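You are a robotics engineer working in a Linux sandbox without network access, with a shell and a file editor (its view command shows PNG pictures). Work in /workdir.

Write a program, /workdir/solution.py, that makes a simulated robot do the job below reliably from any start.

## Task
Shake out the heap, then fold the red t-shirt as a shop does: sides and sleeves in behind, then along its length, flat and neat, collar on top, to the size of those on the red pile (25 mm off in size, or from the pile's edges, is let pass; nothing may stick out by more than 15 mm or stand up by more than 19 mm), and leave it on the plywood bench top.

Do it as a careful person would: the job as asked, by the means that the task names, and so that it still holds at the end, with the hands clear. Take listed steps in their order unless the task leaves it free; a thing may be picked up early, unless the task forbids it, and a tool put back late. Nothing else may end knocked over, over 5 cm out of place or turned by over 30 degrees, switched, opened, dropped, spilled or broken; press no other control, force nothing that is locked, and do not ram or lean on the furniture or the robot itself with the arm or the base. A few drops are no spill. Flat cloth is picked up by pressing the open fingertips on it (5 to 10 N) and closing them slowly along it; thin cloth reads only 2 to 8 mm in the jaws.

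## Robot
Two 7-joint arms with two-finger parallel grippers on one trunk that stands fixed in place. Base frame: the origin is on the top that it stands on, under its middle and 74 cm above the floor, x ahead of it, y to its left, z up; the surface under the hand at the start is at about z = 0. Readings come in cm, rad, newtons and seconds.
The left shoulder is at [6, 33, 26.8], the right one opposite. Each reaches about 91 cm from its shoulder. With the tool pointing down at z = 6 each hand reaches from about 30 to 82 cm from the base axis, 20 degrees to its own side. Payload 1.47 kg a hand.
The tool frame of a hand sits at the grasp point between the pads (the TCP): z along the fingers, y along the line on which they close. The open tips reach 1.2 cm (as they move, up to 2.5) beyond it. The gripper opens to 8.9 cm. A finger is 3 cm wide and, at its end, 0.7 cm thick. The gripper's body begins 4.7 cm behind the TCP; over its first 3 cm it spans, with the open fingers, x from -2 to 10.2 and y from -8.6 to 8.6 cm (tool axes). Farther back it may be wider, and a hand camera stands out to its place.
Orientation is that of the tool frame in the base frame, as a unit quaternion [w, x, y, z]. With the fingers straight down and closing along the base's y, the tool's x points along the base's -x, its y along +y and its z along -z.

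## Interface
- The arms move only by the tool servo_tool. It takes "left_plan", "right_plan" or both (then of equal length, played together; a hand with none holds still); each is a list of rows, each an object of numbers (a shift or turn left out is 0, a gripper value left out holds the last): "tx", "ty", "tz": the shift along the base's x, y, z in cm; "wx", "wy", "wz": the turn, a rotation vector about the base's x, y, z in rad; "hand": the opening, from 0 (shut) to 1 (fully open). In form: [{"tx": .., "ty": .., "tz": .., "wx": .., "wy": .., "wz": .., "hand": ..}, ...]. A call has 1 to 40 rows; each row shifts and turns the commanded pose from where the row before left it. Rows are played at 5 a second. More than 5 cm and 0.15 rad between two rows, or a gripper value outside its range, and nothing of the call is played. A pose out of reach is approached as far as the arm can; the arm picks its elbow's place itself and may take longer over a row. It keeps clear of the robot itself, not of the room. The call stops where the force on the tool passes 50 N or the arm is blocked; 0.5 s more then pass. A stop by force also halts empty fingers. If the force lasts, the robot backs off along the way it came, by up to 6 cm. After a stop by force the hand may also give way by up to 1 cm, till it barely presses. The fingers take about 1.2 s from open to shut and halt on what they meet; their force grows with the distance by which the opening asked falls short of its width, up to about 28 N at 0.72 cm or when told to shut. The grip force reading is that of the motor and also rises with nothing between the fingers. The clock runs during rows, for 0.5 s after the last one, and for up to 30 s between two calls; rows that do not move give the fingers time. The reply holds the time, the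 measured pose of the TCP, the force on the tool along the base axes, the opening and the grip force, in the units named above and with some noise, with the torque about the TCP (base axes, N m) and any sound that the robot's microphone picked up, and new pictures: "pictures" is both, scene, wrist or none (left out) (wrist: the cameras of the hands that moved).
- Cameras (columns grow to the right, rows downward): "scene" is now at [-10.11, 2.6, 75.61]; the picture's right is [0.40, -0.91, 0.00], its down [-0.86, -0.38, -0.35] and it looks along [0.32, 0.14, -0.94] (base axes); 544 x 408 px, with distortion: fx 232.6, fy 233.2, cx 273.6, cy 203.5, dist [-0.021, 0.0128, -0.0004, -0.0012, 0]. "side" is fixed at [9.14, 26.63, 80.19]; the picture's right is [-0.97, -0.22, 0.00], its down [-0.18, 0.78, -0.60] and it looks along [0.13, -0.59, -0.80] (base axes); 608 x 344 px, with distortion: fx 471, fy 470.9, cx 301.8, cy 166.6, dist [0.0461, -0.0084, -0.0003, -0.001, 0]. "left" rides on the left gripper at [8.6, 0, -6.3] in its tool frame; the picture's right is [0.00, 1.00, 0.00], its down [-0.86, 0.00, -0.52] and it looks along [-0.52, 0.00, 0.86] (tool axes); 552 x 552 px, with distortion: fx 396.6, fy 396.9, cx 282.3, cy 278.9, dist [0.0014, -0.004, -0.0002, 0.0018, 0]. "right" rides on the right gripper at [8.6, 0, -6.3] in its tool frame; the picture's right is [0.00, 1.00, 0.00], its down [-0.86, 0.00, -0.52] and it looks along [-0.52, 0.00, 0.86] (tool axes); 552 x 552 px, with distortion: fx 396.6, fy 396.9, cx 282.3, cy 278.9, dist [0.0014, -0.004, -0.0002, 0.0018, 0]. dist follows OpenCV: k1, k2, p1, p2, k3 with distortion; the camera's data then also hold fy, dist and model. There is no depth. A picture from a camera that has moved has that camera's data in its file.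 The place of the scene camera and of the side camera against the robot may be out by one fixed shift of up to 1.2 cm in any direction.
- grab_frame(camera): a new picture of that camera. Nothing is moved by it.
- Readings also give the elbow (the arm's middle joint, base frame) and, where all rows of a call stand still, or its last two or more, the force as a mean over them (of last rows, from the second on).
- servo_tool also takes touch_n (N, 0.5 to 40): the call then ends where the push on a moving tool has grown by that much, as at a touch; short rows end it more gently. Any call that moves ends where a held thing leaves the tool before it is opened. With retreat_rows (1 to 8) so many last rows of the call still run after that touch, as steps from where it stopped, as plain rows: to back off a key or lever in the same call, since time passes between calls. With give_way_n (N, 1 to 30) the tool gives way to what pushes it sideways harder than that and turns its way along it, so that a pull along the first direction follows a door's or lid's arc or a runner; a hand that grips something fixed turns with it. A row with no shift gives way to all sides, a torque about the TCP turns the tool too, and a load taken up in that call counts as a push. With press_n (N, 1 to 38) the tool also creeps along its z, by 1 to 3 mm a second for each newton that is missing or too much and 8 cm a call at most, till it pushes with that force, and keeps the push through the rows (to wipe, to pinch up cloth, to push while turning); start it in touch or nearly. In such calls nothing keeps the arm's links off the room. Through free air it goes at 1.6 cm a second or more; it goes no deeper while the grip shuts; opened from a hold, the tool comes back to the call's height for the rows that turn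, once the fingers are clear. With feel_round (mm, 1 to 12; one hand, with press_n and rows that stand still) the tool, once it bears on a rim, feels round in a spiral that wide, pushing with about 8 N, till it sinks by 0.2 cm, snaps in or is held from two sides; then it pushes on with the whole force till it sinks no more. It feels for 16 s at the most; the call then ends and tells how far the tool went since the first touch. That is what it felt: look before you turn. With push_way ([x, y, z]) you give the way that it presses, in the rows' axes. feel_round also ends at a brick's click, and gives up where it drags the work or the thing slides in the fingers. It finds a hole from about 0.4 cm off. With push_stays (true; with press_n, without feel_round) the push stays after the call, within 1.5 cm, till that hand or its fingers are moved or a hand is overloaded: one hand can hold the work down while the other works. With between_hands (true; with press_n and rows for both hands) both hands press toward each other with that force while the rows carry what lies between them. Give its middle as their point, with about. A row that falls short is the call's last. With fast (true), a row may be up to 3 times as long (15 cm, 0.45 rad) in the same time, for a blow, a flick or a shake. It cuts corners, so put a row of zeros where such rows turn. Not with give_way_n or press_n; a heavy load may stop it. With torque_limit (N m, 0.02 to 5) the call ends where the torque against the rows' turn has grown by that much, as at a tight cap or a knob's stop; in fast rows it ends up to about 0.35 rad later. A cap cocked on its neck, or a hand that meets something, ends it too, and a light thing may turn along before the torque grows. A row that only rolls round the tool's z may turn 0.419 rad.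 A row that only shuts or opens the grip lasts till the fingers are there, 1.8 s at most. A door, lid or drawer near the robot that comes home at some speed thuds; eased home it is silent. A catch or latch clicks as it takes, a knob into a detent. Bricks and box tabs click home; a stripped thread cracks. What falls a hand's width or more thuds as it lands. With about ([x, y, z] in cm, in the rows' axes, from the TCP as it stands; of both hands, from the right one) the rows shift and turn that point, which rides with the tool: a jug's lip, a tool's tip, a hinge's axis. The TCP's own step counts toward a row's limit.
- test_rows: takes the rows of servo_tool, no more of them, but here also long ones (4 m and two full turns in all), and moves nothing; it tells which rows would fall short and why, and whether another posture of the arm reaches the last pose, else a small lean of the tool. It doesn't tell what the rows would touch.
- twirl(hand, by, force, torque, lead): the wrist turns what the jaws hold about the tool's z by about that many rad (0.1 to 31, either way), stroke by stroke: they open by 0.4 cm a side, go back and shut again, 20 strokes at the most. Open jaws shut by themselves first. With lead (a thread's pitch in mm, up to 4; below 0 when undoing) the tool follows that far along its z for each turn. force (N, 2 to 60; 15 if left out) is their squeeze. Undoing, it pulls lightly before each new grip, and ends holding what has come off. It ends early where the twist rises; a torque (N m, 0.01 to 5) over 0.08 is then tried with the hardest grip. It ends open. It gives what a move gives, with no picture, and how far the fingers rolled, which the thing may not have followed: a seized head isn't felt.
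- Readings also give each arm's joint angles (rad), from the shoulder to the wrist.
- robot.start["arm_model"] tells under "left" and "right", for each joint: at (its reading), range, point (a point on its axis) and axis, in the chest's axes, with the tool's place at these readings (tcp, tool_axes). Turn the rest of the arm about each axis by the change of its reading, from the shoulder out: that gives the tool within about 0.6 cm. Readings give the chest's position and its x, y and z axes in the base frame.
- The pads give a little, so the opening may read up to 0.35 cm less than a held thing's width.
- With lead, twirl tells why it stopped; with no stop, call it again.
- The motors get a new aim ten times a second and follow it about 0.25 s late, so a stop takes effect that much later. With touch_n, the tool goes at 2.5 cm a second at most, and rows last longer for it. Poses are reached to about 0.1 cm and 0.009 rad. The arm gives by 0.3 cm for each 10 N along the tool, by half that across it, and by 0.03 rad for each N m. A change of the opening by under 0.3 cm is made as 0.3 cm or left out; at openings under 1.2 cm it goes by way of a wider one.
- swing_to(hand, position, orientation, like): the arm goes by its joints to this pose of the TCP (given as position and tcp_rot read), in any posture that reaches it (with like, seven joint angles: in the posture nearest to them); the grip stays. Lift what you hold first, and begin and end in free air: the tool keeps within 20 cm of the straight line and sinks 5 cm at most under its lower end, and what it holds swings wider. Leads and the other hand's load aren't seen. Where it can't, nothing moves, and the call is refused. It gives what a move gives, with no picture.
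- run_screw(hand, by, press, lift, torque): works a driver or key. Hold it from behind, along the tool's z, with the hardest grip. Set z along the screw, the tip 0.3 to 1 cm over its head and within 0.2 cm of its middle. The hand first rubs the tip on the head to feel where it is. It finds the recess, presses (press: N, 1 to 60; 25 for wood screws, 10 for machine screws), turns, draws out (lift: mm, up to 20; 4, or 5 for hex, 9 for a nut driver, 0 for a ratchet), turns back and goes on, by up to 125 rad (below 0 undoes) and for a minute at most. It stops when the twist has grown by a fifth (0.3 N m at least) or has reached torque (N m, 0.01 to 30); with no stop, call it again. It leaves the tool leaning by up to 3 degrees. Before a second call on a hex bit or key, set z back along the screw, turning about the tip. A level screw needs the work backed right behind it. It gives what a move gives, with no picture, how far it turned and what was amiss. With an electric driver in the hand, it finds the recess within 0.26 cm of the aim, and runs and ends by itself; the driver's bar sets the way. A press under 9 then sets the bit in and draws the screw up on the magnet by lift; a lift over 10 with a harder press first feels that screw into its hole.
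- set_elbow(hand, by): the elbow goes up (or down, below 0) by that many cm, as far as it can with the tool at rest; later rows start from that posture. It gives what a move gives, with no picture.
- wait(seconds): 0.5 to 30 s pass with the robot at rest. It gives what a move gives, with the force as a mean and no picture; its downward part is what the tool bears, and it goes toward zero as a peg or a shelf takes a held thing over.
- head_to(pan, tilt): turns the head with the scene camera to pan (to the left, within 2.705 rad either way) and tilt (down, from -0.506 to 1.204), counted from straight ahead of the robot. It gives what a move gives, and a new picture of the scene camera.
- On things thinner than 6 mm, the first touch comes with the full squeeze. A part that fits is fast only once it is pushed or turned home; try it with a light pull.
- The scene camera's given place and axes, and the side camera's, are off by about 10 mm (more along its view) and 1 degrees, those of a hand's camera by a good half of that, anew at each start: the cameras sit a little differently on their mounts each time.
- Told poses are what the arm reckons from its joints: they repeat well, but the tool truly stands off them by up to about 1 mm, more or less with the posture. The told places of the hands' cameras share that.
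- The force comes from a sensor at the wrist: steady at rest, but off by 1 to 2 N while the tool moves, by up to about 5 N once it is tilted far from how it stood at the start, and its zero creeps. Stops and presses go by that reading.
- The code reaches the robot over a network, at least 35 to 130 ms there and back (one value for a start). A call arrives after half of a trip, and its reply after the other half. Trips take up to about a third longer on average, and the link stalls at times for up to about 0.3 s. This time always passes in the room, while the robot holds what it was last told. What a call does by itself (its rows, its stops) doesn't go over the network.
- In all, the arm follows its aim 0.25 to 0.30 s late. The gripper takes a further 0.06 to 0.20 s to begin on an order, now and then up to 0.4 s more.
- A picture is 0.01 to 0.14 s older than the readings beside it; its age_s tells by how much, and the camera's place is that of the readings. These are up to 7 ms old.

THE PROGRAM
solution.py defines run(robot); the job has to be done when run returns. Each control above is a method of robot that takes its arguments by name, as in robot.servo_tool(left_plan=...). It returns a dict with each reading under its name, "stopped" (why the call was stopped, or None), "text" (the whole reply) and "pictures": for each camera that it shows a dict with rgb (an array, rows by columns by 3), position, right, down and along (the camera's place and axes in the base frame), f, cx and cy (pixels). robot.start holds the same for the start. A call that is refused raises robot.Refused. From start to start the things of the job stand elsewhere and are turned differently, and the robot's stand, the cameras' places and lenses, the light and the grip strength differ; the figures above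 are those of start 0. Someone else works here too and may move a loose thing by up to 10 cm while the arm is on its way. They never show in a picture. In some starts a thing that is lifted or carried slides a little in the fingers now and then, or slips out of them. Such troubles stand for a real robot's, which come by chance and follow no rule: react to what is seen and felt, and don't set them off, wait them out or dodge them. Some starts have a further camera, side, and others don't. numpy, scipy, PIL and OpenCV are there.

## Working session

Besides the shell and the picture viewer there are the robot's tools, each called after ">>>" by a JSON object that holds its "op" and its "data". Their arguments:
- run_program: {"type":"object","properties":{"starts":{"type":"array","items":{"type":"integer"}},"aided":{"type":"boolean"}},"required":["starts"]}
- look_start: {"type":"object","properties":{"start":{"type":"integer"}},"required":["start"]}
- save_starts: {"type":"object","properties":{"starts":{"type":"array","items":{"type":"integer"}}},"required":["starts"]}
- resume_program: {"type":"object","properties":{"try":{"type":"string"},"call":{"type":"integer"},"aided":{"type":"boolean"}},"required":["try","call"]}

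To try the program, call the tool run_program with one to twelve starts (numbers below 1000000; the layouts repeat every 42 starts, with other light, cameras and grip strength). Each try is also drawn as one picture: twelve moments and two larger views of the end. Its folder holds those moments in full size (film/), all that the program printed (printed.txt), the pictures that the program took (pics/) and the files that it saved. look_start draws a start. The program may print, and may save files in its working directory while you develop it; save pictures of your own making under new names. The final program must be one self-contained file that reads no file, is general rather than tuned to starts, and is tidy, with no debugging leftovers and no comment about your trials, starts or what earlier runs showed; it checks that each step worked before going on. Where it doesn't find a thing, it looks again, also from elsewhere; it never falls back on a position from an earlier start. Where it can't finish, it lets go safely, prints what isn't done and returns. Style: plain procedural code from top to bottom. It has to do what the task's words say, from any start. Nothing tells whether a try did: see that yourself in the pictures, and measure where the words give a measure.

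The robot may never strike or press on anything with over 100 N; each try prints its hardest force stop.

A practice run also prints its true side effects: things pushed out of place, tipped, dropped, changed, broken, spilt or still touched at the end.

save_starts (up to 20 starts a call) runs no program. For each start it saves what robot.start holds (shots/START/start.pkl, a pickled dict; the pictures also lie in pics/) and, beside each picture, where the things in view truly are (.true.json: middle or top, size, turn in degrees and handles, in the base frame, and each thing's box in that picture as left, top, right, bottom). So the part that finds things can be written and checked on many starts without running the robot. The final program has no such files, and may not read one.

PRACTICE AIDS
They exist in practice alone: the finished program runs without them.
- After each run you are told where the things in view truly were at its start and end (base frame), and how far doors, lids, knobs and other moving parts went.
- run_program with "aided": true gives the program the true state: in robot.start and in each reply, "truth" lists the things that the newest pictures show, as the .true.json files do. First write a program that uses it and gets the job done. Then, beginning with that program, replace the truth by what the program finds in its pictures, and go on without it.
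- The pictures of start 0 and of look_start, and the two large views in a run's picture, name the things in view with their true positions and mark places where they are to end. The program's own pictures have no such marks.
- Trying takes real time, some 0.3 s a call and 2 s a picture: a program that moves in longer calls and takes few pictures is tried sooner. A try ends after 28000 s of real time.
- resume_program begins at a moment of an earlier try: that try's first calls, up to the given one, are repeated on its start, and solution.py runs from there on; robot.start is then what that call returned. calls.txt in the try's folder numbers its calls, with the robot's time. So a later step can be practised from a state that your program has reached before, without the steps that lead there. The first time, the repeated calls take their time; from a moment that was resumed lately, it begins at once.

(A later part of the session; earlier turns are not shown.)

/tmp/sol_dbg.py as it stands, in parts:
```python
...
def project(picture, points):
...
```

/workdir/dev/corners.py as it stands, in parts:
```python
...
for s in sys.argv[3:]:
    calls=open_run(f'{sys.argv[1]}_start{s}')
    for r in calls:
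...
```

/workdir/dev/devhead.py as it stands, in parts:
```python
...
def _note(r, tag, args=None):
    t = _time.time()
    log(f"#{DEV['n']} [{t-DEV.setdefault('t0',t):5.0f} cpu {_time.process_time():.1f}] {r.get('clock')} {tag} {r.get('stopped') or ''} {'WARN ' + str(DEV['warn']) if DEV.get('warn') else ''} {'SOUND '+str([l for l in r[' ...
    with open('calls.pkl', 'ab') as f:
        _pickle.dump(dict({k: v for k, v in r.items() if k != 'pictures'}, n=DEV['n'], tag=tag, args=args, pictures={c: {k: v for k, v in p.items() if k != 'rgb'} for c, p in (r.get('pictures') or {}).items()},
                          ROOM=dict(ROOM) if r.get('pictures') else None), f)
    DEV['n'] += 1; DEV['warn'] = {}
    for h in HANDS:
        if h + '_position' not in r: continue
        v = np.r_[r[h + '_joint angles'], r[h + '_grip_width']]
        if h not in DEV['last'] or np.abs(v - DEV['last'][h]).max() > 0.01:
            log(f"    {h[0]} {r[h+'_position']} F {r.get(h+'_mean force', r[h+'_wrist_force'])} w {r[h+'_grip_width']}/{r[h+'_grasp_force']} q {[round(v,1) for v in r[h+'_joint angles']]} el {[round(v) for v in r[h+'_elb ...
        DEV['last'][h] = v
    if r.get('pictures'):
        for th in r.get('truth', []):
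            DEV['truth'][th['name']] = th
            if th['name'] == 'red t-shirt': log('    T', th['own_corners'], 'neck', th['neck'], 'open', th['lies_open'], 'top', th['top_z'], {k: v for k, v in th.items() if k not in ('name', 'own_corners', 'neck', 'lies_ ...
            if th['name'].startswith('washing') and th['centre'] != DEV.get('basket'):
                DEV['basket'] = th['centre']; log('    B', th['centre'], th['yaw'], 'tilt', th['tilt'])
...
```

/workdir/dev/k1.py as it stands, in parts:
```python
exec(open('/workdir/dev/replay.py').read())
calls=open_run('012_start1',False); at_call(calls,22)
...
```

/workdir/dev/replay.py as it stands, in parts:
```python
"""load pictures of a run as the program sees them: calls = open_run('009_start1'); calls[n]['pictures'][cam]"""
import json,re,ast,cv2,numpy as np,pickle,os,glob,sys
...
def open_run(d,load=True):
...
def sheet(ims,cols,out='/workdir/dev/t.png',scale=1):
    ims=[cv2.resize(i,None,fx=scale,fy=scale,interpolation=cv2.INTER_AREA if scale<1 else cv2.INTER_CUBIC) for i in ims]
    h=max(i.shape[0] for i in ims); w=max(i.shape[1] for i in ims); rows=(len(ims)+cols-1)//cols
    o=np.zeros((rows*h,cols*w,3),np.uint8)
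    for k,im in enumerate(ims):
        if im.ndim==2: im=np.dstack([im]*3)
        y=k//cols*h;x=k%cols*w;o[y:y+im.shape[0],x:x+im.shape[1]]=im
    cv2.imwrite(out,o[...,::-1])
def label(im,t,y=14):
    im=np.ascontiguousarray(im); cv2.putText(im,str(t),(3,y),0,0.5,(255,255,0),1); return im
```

View /workdir/dev/t_a.png

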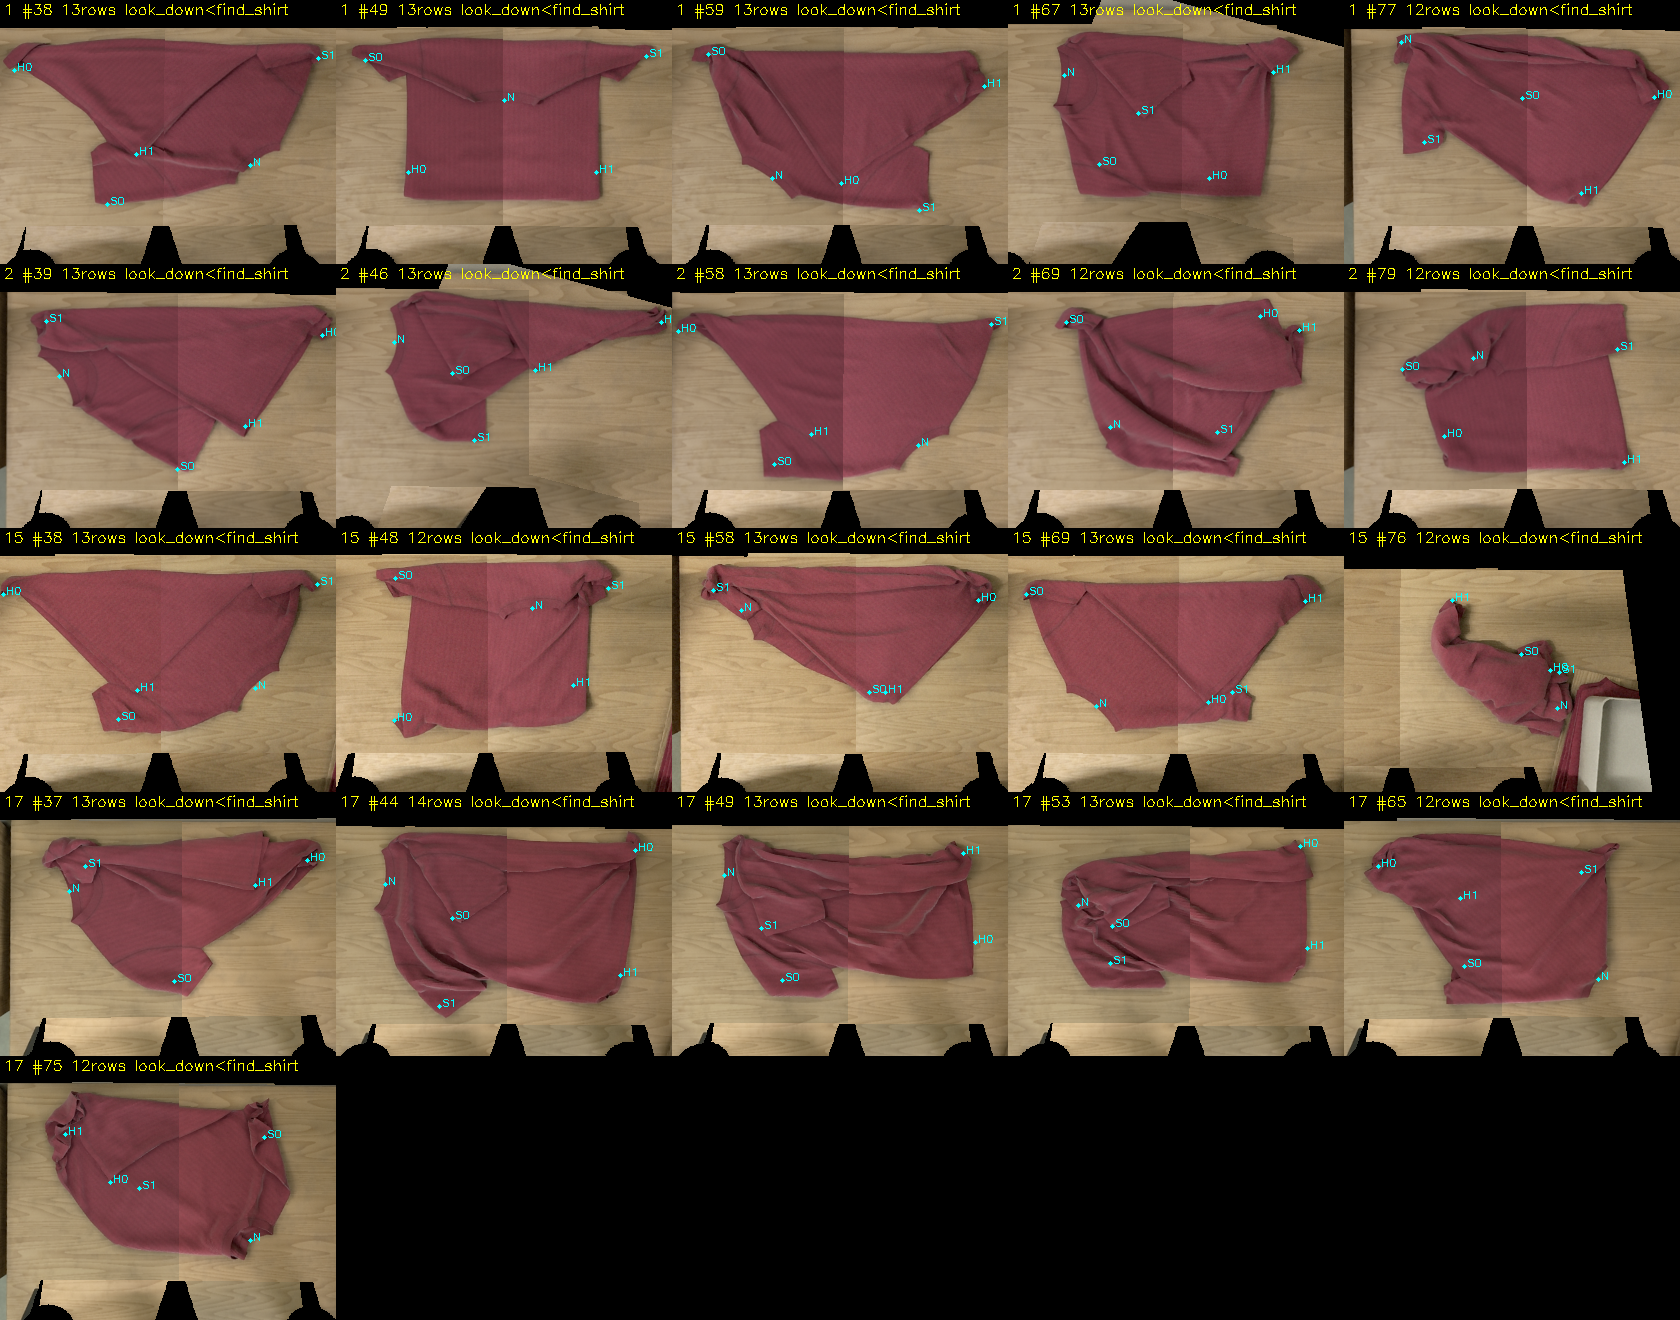

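View /workdir/dev/t.png

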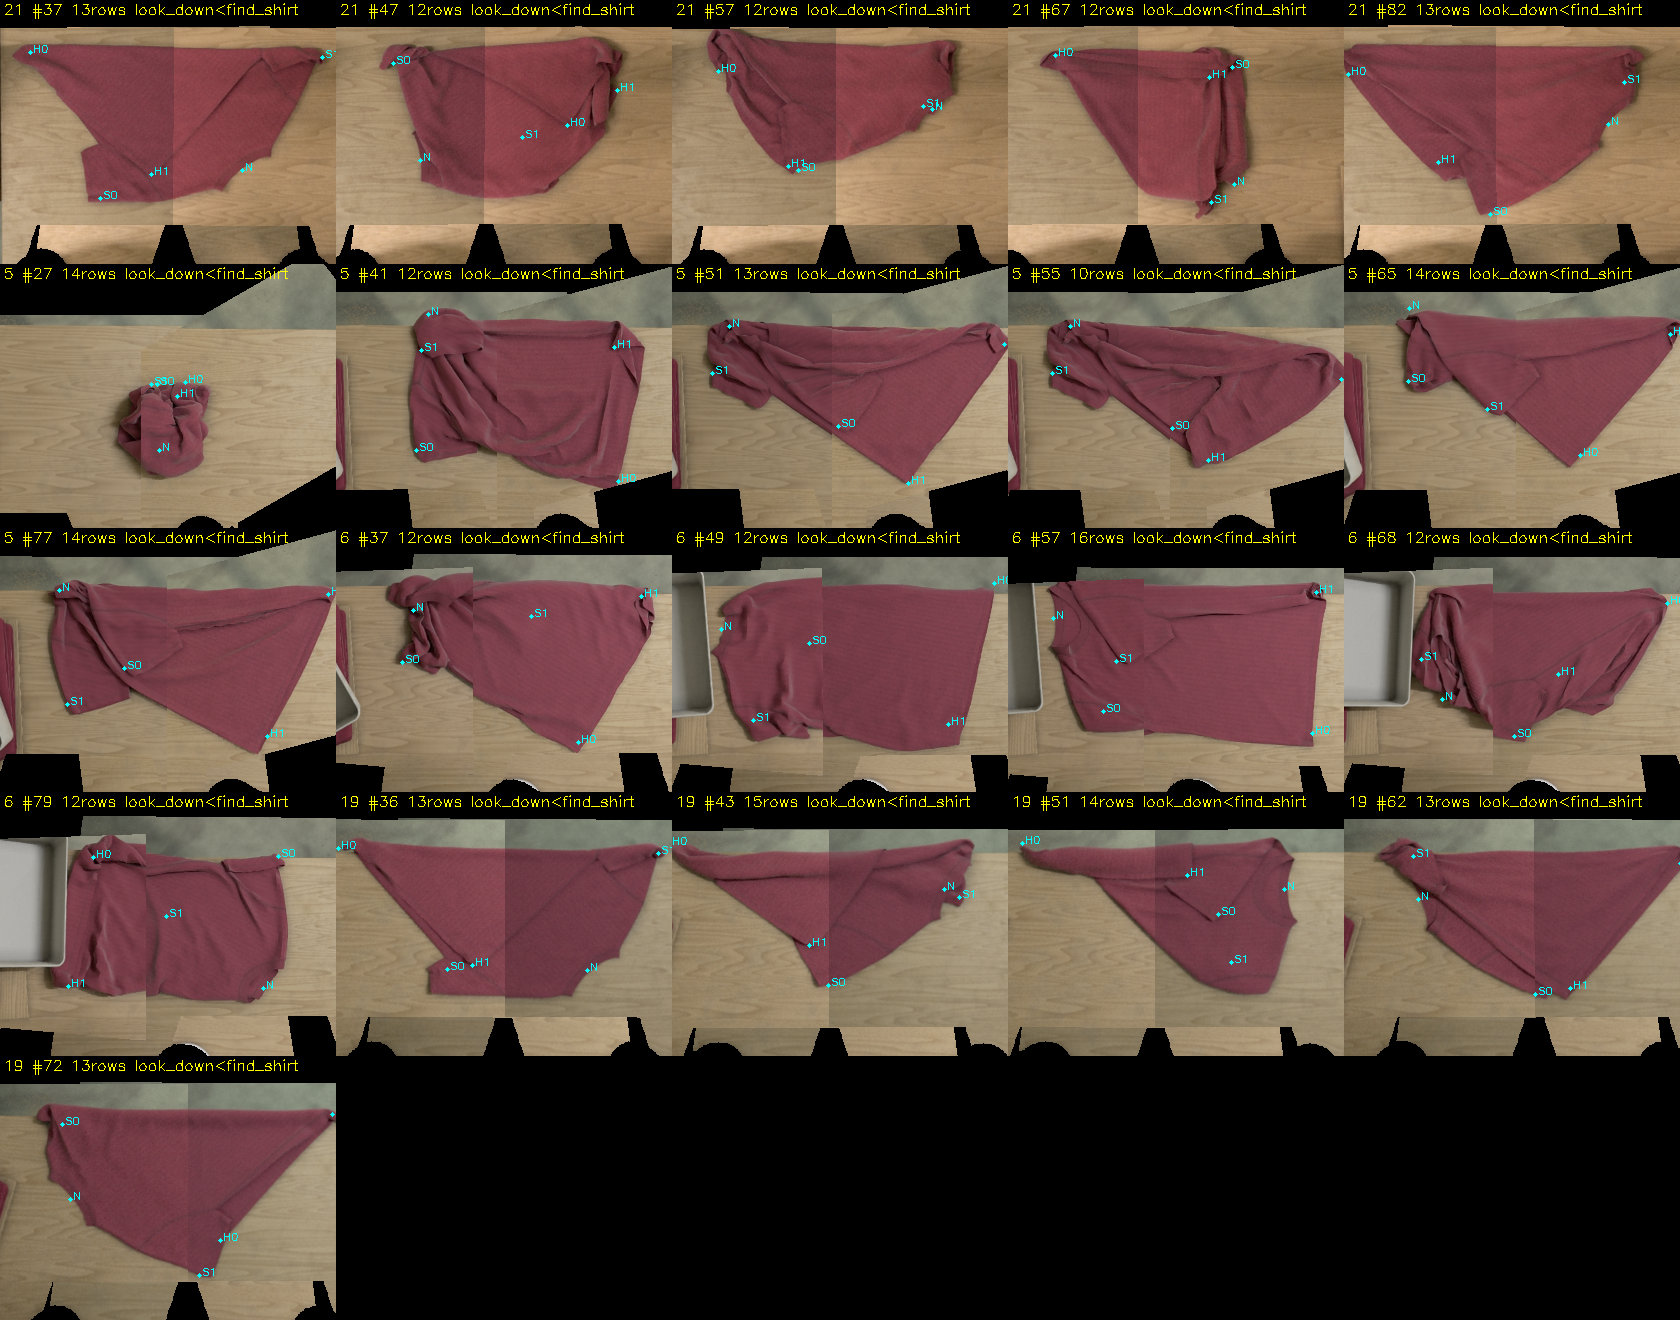

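```bash
cd /workdir; export OPENBLAS_NUM_THREADS=1; cat > dev/hang.py <<'EOF'
exec(open('/workdir/dev/replay.py').read())
ims=[]
for s in sys.argv[2].split():
    calls=open_run(f'{sys.argv[1]}_start{s}')
    for r in calls:
        if 'scene' in r['pictures'] and r['tag'].split()[1].startswith(os.environ.get('TAG','shake<')) if ' ' in r['tag'] else False:
            p=r['pictures']['scene']; im=(255*(p['rgb']/255)**0.7).astype(np.uint8).copy()
            if r['T']:
                for nm,q in zip(['H0','H1','S1','S0','N'],r['T']['own_corners']+[r['T']['neck']]):
                    u=tuple(project(p,q).astype(int).tolist()); cv2.circle(im,u,2,(0,255,255),-1); cv2.putText(im,nm,(u[0]+3,u[1]),0,0.35,(0,255,255),1)
            ims.append(label(im[30:330,100:440],f'{s} #{r["n"]} {r["tag"][7:]}'))
sheet(ims,5)
EOF
python3 dev/hang.py 015 '0 1 2 15 17 19'
```

```text
Traceback (most recent call last):
  File "/workdir/dev/hang.py", line 6, in <module>
    if 'scene' in r['pictures'] and r['tag'].split()[1].startswith(os.environ.get('TAG','shake<')) if ' ' in r['tag'] else False:
                                    ~~~~~~~~~~~~~~~~^^^
IndexError: list index out of range
```

View /workdir/dev/t.png

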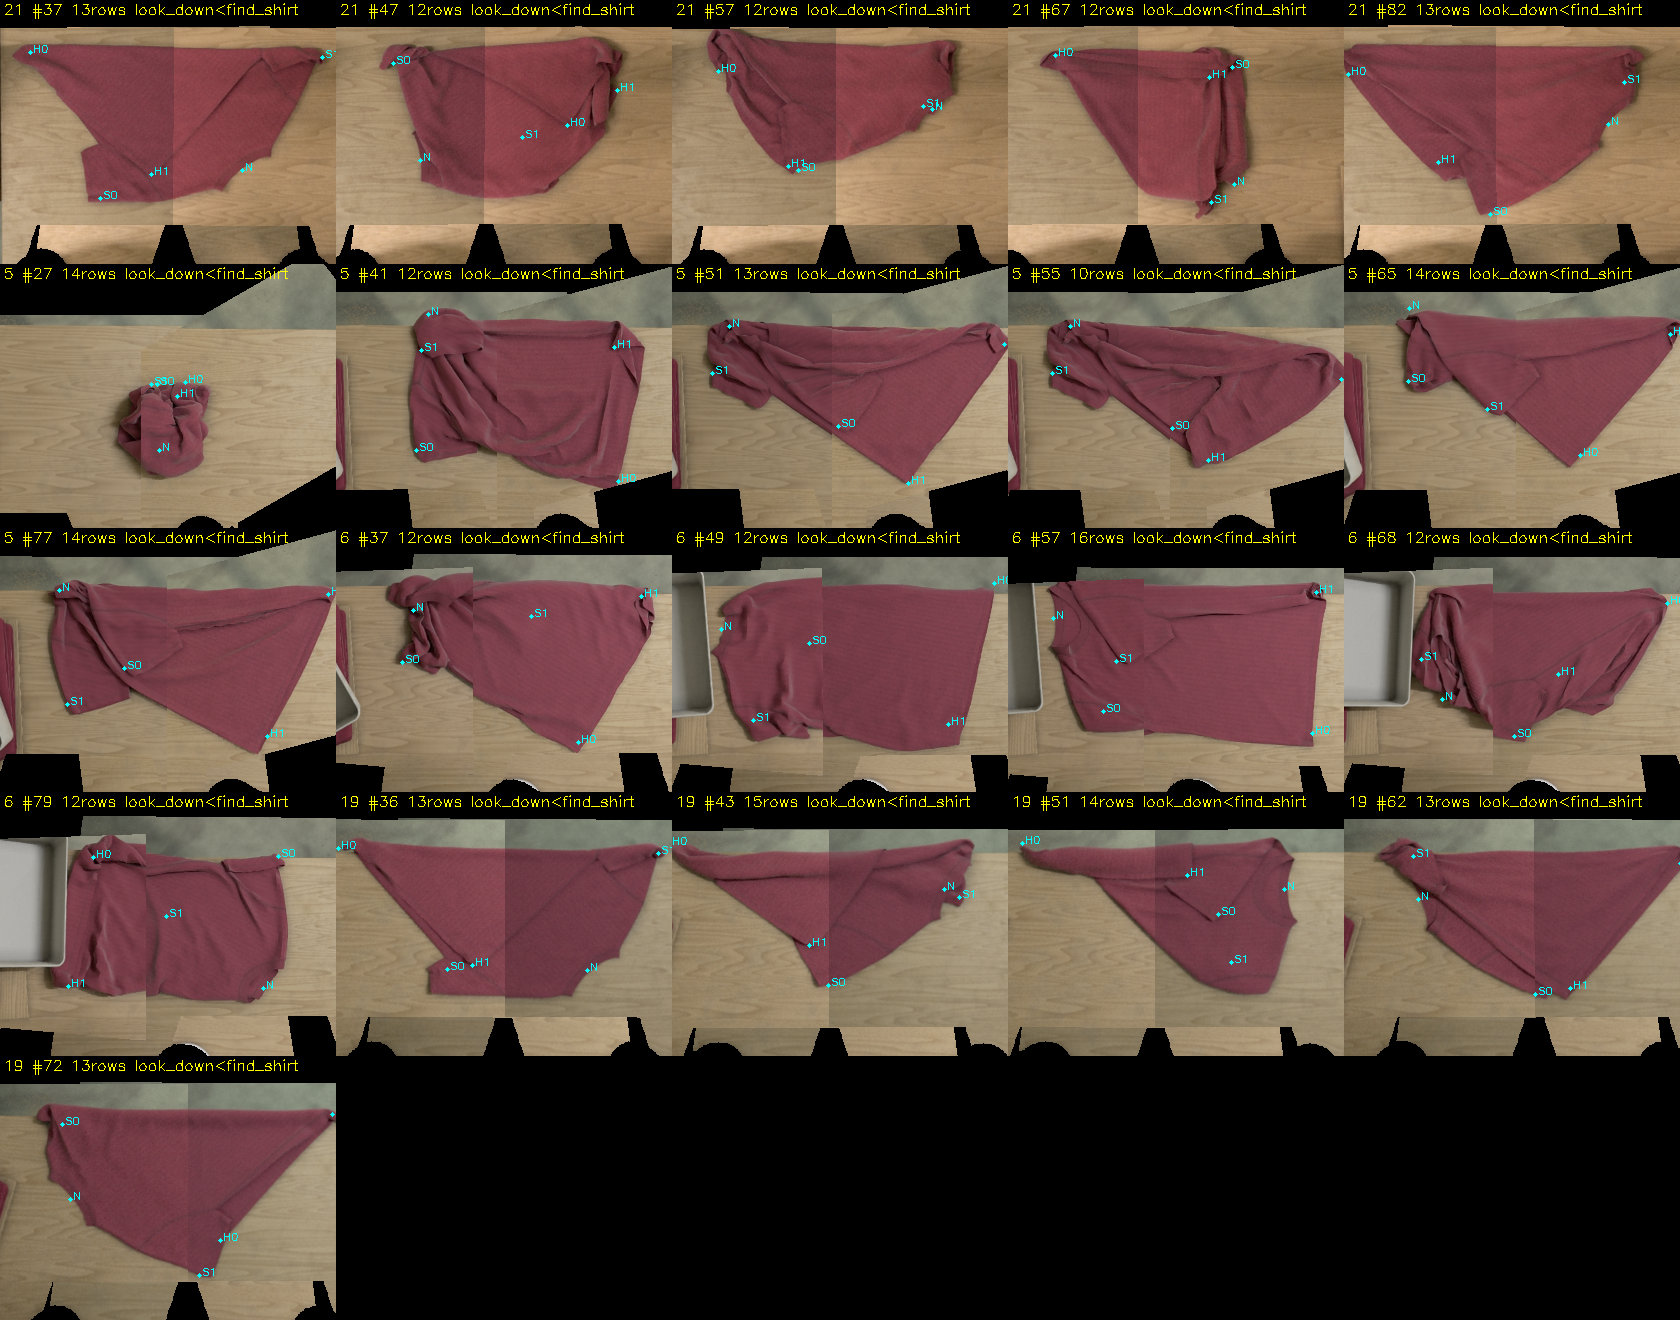

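```bash
cd /workdir; export OPENBLAS_NUM_THREADS=1; sed -i "s/if 'scene' in r\['pictures'\] and .*/if 'scene' in r['pictures'] and (' '+os.environ.get('TAG','shake<')) in r['tag']:/" dev/hang.py; python3 dev/hang.py 015 '0 1 2 15 17 19' && echo ok
```

```text
ok
```

View /workdir/dev/t.png

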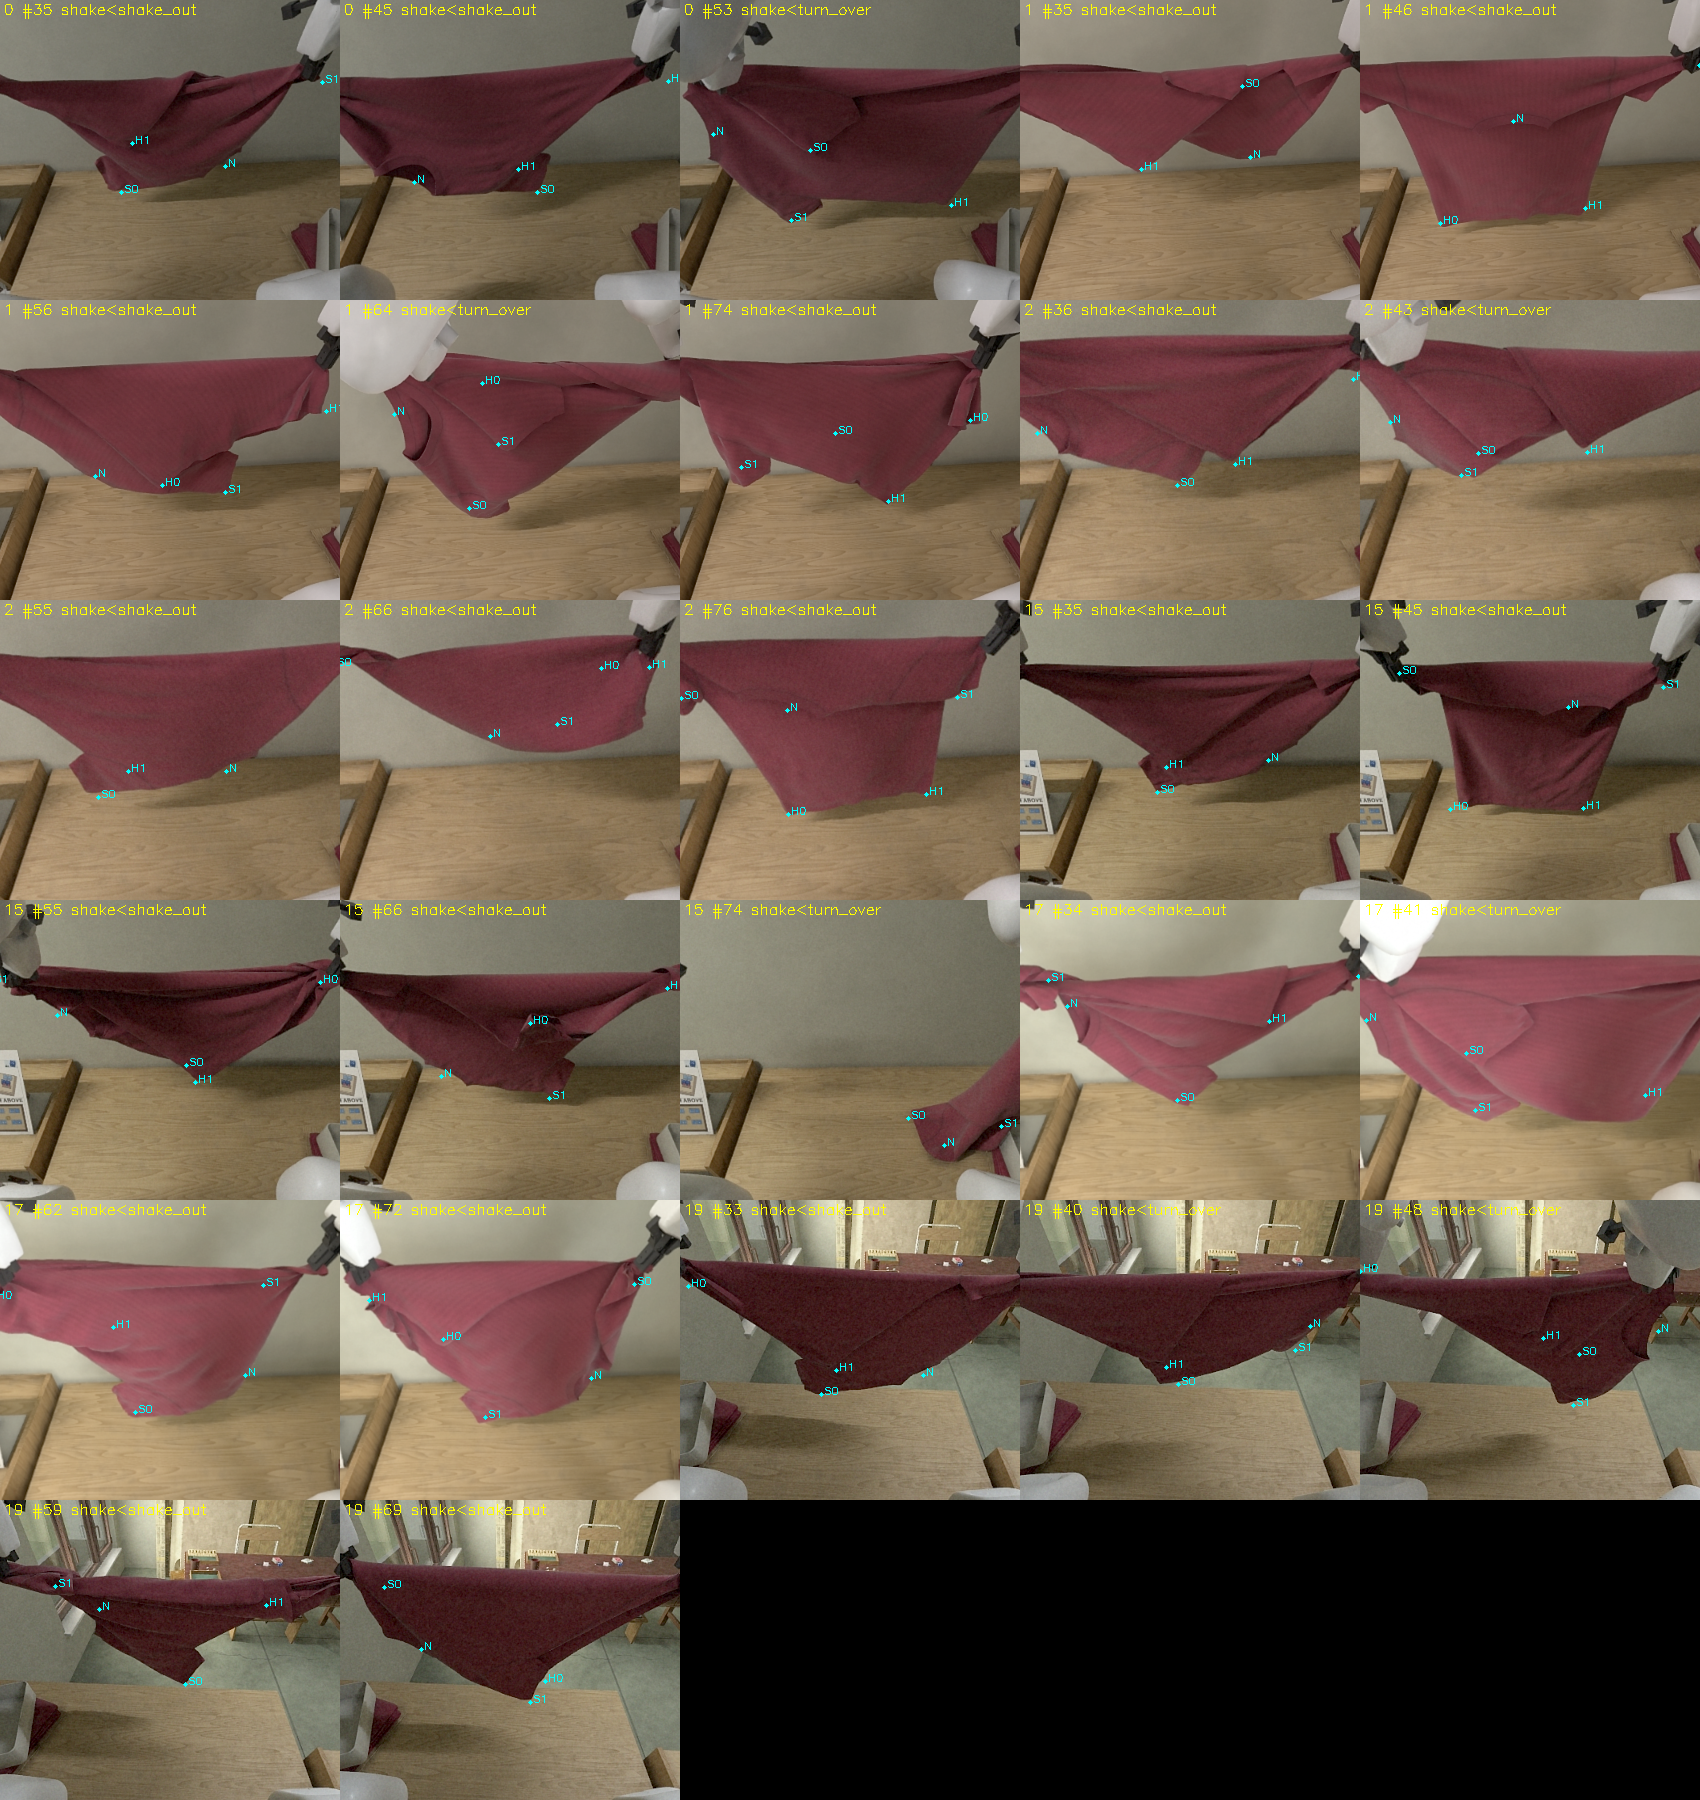

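```bash
cd /workdir; echo START0; sed -n '/package/,$p' runs/015_start0/log.txt | grep -v '    T' | cut -c1-190 | head -48; for s in 2 6; do echo START$s; grep -E '^    B|WARN|set down|basket (at|choices)|work' runs/015_start$s/log.txt | cut -c1-200; done
```

```text
START0
  package {'middle': array([ 51.8, -24.8,   0. ]), 'axis': array([0., 1., 0.]), 'length': np.float64(33.9), 'width': np.float64(31.3)}
#80 [ 3955 cpu 14.4] 275.1 4rows look_closely   
    l [42.94, 30.93, 34.11] F [0.2, 0.0, -0.3] w 3.53/0.0 q [0.3, -0.4, -0.2, 2.1, -0.1, 1.4, 0.1] el [1, 36, 56] off 3 tilt 0
    r [47.82, -16.99, 46.92] F [-0.3, 0.4, -0.4] w 0.0/21.6 q [-0.9, -0.5, 0.9, 1.6, 0.4, 1.6, -0.2] el [3, -22, 54] off 11 tilt 13
#81 [ 3958 cpu 14.4] 276.5 set_elbow look_closely   
    r [47.8, -17.02, 46.92] F [-0.4, 0.2, -0.1] w 0.0/21.6 q [-0.4, -0.3, 0.6, 1.6, 0.2, 1.5, -0.0] el [4, -29, 56] off 5 tilt 13
#82 [ 3962 cpu 14.4] 278.8 4rows look_closely   
    r [50.5, -28.64, 46.99] F [-0.3, 0.4, -0.3] w 0.0/21.8 q [-0.5, -0.2, 0.5, 1.6, 0.2, 1.5, -0.3] el [5, -30, 56] off 3 tilt 13
#83 [ 3968 cpu 14.5] 281.3 5rows look_closely<find_basket<move_basket   
    r [24.65, -63.74, 48.66] F [-0.1, -0.1, -0.2] w 0.0/21.9 q [-1.0, -0.3, -0.1, 1.6, -0.0, 1.8, 0.2] el [4, -31, 56] off 0 tilt 0
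#84 [ 3972 cpu 14.5] 282.9 4rows look_closely<find_basket<move_basket   
    r [13.37, -68.08, 48.64] F [-0.1, 0.2, -0.3] w 0.0/22.2 q [-1.0, -0.3, -0.3, 1.6, -0.1, 1.9, -0.1] el [3, -31, 56] off 2 tilt 0
  basket at 0.31 [ 19.1 -65.2   7.3] -29.0 [18.3, -63.2, 9.0]
MISHAP the basket was not seen
#85 [ 3976 cpu 14.8] 286.0 4rows move_basket   
    r [13.32, -68.14, 48.67] F [0.08, 0.03, -0.17] w 3.48/0.0 q [-1.0, -0.3, -0.3, 1.5, -0.1, 1.9, -0.1] el [3, -31, 56] off 2 tilt 0
#86 [ 3980 cpu 14.8] 287.3 3rows look_closely<find_basket<move_basket   
    r [21.34, -66.7, 47.91] F [-0.4, 0.6, -0.4] w 0.0/22.9 q [-0.9, -0.2, -0.3, 1.5, 0.2, 1.8, -0.7] el [4, -33, 56] off 2 tilt 13
#87 [ 3983 cpu 14.8] 288.8 4rows look_closely<find_basket<move_basket   
    r [10.14, -71.23, 47.93] F [-0.4, 0.5, -0.2] w 0.0/22.5 q [-1.0, -0.1, -0.5, 1.4, 0.2, 1.9, -1.0] el [4, -35, 56] off 1 tilt 13
  basket at 0.39 [ 17.7 -63.4   7.3] -29.0 [18.3, -63.2, 9.0]
  basket choices [65.2, 63.5, 90.7, 90.2, 32.3, 32.0, 6.7, 0.3] heights [7.3 9.6 9.6 9.6 9.6 9.6 9.6 9.6 9.6 9.6 9.6 9.6 9.6 9.6 6.4 6.  6.  6.  6.  6.  6.  2.8 2.5 2.5 2.5]
#88 [ 3986 cpu 15.1] 290.5 4rows carry_basket<move_basket   
    l [40.02, 38.02, 62.0] F [0.2, 0.1, -0.3] w 3.53/0.0 q [0.2, -0.1, -0.2, 1.0, -0.2, 2.1, 0.2] el [8, 34, 57] off 1 tilt 13
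    r [12.38, -72.8, 33.16] F [-0.3, -0.3, -0.1] w 4.99/0.0 q [-1.0, -0.3, -0.4, 2.0, -0.1, 1.4, -0.8] el [3, -31, 56] off 3 tilt 0
#89 [ 3989 cpu 15.1] 292.0 4rows carry_basket<move_basket   
    r [12.4, -72.85, 21.05] F [-0.3, -0.1, -0.3] w 4.99/0.0 q [-1.0, -0.2, -0.4, 2.3, -0.1, 1.0, -0.8] el [3, -33, 57] off 3 tilt 0
#90 [ 3994 cpu 15.1] 295.0 12rows carry_basket<move_basket   
    r [12.41, -72.8, 15.23] F [0.0, -0.1, 0.0] w 4.99/0.1 q [-1.0, -0.1, -0.4, 2.4, -0.1, 0.9, -0.8] el [5, -35, 56] off 2 tilt 0
#91 [ 3997 cpu 15.1] 296.9 1rows carry_basket<move_basket   
    r [12.41, -72.81, 15.24] F [-0.16, -0.18, -0.09] w 0.41/26.2 q [-1.0, -0.1, -0.4, 2.4, -0.1, 0.9, -0.8] el [5, -35, 56] off 2 tilt 0
#92 [ 4053 cpu 15.3] 301.2 24rows carry_basket<move_basket stopped in row 18 (right hand): the held thing left the tool; the commanded pose is now the measured one  
    r [45.45, -8.31, 13.77] F [0.4, 0.0, -0.1] w 0.0/22.8 q [0.0, 0.1, 0.6, 2.2, -0.1, 0.8, 1.1] el [14, -30, 55] off 2 tilt 0
MISHAP a move stopped in row 18 (right hand): the held thing left the tool
#93 [ 4074 cpu 15.3] 303.6 6rows move_basket   
    r [45.36, -8.32, 22.69] F [0.1, 0.3, -0.4] w 3.48/0.0 q [-0.0, -0.0, 0.6, 2.1, 0.0, 1.1, 1.1] el [10, -30, 56] off 0 tilt 0
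#94 [ 4078 cpu 15.4] 305.1 4rows look_closely<find_basket<move_basket   
    l [42.97, 31.0, 34.01] F [0.0, 0.3, -0.3] w 3.55/0.1 q [0.3, -0.4, -0.2, 2.1, -0.1, 1.4, 0.1] el [1, 35, 56] off 2 tilt 0
    r [41.37, -3.55, 46.99] F [-0.3, 0.3, -0.6] w 0.0/22.3 q [0.1, -0.2, 0.5, 1.6, 0.1, 1.5, 0.1] el [5, -31, 56] off 3 tilt 13
#95 [ 4082 cpu 15.4] 306.7 4rows look_closely<find_basket<move_basket   
    l [42.97, 31.0, 34.01] F [-0.1, 0.0, -0.2] w 3.53/0.0 q [0.3, -0.4, -0.2, 2.1, -0.1, 1.4, 0.1] el [1, 35, 56] off 2 tilt 0
    r [47.65, -13.73, 46.9] F [-0.5, 0.0, 0.1] w 0.0/22.5 q [0.0, -0.2, 0.3, 1.6, 0.1, 1.5, -0.1] el [6, -31, 56] off 2 tilt 13
    B [51.2, -11.4, 4.3] 151.0 tilt 0
  basket at 0.88 [ 51.1 -11.8   0. ] -29.0 [51.2, -11.4, 4.3]
  basket choices [6.8, 0.1, 6.9, 0.5, 33.6, 33.5, 0.5, 0.3] heights [0.  6.  6.  6.  6.  6.  6.  3.3 2.5 2.5 2.5]
#96 [ 4086 cpu 15.6] 309.4 5rows carry_basket<move_basket   
    l [56.54, -2.24, 25.9] F [0.2, 0.3, -0.2] w 5.04/0.0 q [0.5, 0.5, 0.1, 1.3, -0.1, 1.4, 0.1] el [22, 23, 50] off 1 tilt 0
    r [40.16, -37.81, 62.04] F [-0.2, 0.2, 0.0] w 0.0/23.1 q [-0.2, -0.1, 0.1, 1.0, -0.2, 2.1, 0.1] el [8, -33, 57] off 0 tilt 13
START2
    B [33.4, 15.3, 4.3] 176.0 tilt 0
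  work {'free': array([-49. ,  39.8]), 'way': 1, 'size': (np.float64(36.82239214582175), np.float64(28.084488279103542)), 'middle': np.float64(-11.0), 'side_fold': 65.5, 'last_fold': -4.0} [-49.    0.
  basket at 0.9 [33.3 14.9  0. ] -5.0 [33.4, 15.3, 4.3]
  basket choices [69.9, 69.6, 109.8, 109.6, 11.5, 11.1, 6.6, 0.7] heights [0.  2.5 2.5 2.5 2.5 2.5 2.5 2.5 2.5 2.5 2.5 2.5 2.5 2.5 2.5 2.5 2.5 5.4 8.8 8.8 8.8 8.8 8.8 8.8 8.8 8.8 7.3]
  set down at [ 15.8 -68.7   4.6]
    B [16.0, -68.4, 8.9] 175.0 tilt 0
  basket at 0.68 [ 15.9 -68.4   4.6] -7.0 [16.0, -68.4, 8.9]
#45 [ 1697 cpu 7.4] 139.0 19rows lay<turn_over  WARN {'l pole/5': 2.7} 
START6
    B [28.5, -57.2, 4.3] 29.0 tilt 0
  work {'free': array([-75.,   3.]), 'way': 1, 'size': (np.float64(36.83141596874897), np.float64(28.221462871332733)), 'middle': np.float64(-31.392899608612062), 'side_fold': np.float64(62.0), 'last_
  basket at 0.95 [ 28.7 -56.3   0. ] 29.0 [28.5, -57.2, 4.3]
  basket choices [33.4, 33.3, 77.4, 77.3, 8.4, 8.0, 6.9, 0.3] heights [ 0.   9.5 13.6 17.  17.  17.  17.  17.  17.  17.  17.  17.  17.  17.  17.  13.6  9.5  7.3]
  set down at [38.7 22.3  4.7]
    B [37.9, 22.2, 9.0] 29.0 tilt 0
  basket at 0.91 [38.8 22.   4.7] 29.0 [37.9, 22.2, 9.0]
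#30 [  882 cpu 4.5] 88.4 8rows pinch<take_lowest<shake_out  WARN {'r basket/12': 1.9} 
#31 [  969 cpu 4.6] 94.7 4rows pinch<take_lowest<shake_out  WARN {'r basket/12': 1.9} 
#32 [ 1068 cpu 4.7] 101.3 2rows pinch<take_lowest<shake_out  WARN {'r basket/12': 2.0} 
    B [37.9, 22.2, 8.8] 29.0 tilt 0
#42 [ 1990 cpu 7.6] 151.3 9rows pinch<take_lowest<shake_out  WARN {'l basket/12': 1.7} 
#43 [ 2065 cpu 7.7] 153.9 4rows pinch<take_lowest<shake_out  WARN {'l basket/12': 1.7} 
    B [43.7, 8.2, 12.3] -3.0 tilt 91
#44 [ 2160 cpu 8.1] 157.4 8rows shake<shake_out  WARN {'l basket/12': 1.9} 
    B [44.9, 17.1, 8.8] 4.0 tilt 0
#54 [ 2666 cpu 9.5] 189.1 26rows shake<turn_over stopped in row 8 (left hand): the force on the tool changed by as much as was asked; the commanded pose now lies on the row's line, as far along as the
    B [46.4, 10.6, 7.6] -3.0 tilt 18
#62 [ 3378 cpu 11.7] 227.2 12rows pinch<take_lowest<shake_out  WARN {'l basket/11': 1.0} 
#63 [ 3454 cpu 11.8] 230.2 4rows pinch<take_lowest<shake_out  WARN {'l basket/11': 1.1} 
    B [47.2, 10.6, 7.5] -3.0 tilt 18
    B [47.2, 10.5, 7.5] -3.0 tilt 18
    B [47.2, 10.3, 7.5] -3.0 tilt 17
    B [47.3, 10.2, 7.4] -3.0 tilt 17
    B [47.9, 9.7, 7.3] -2.0 tilt 16
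```

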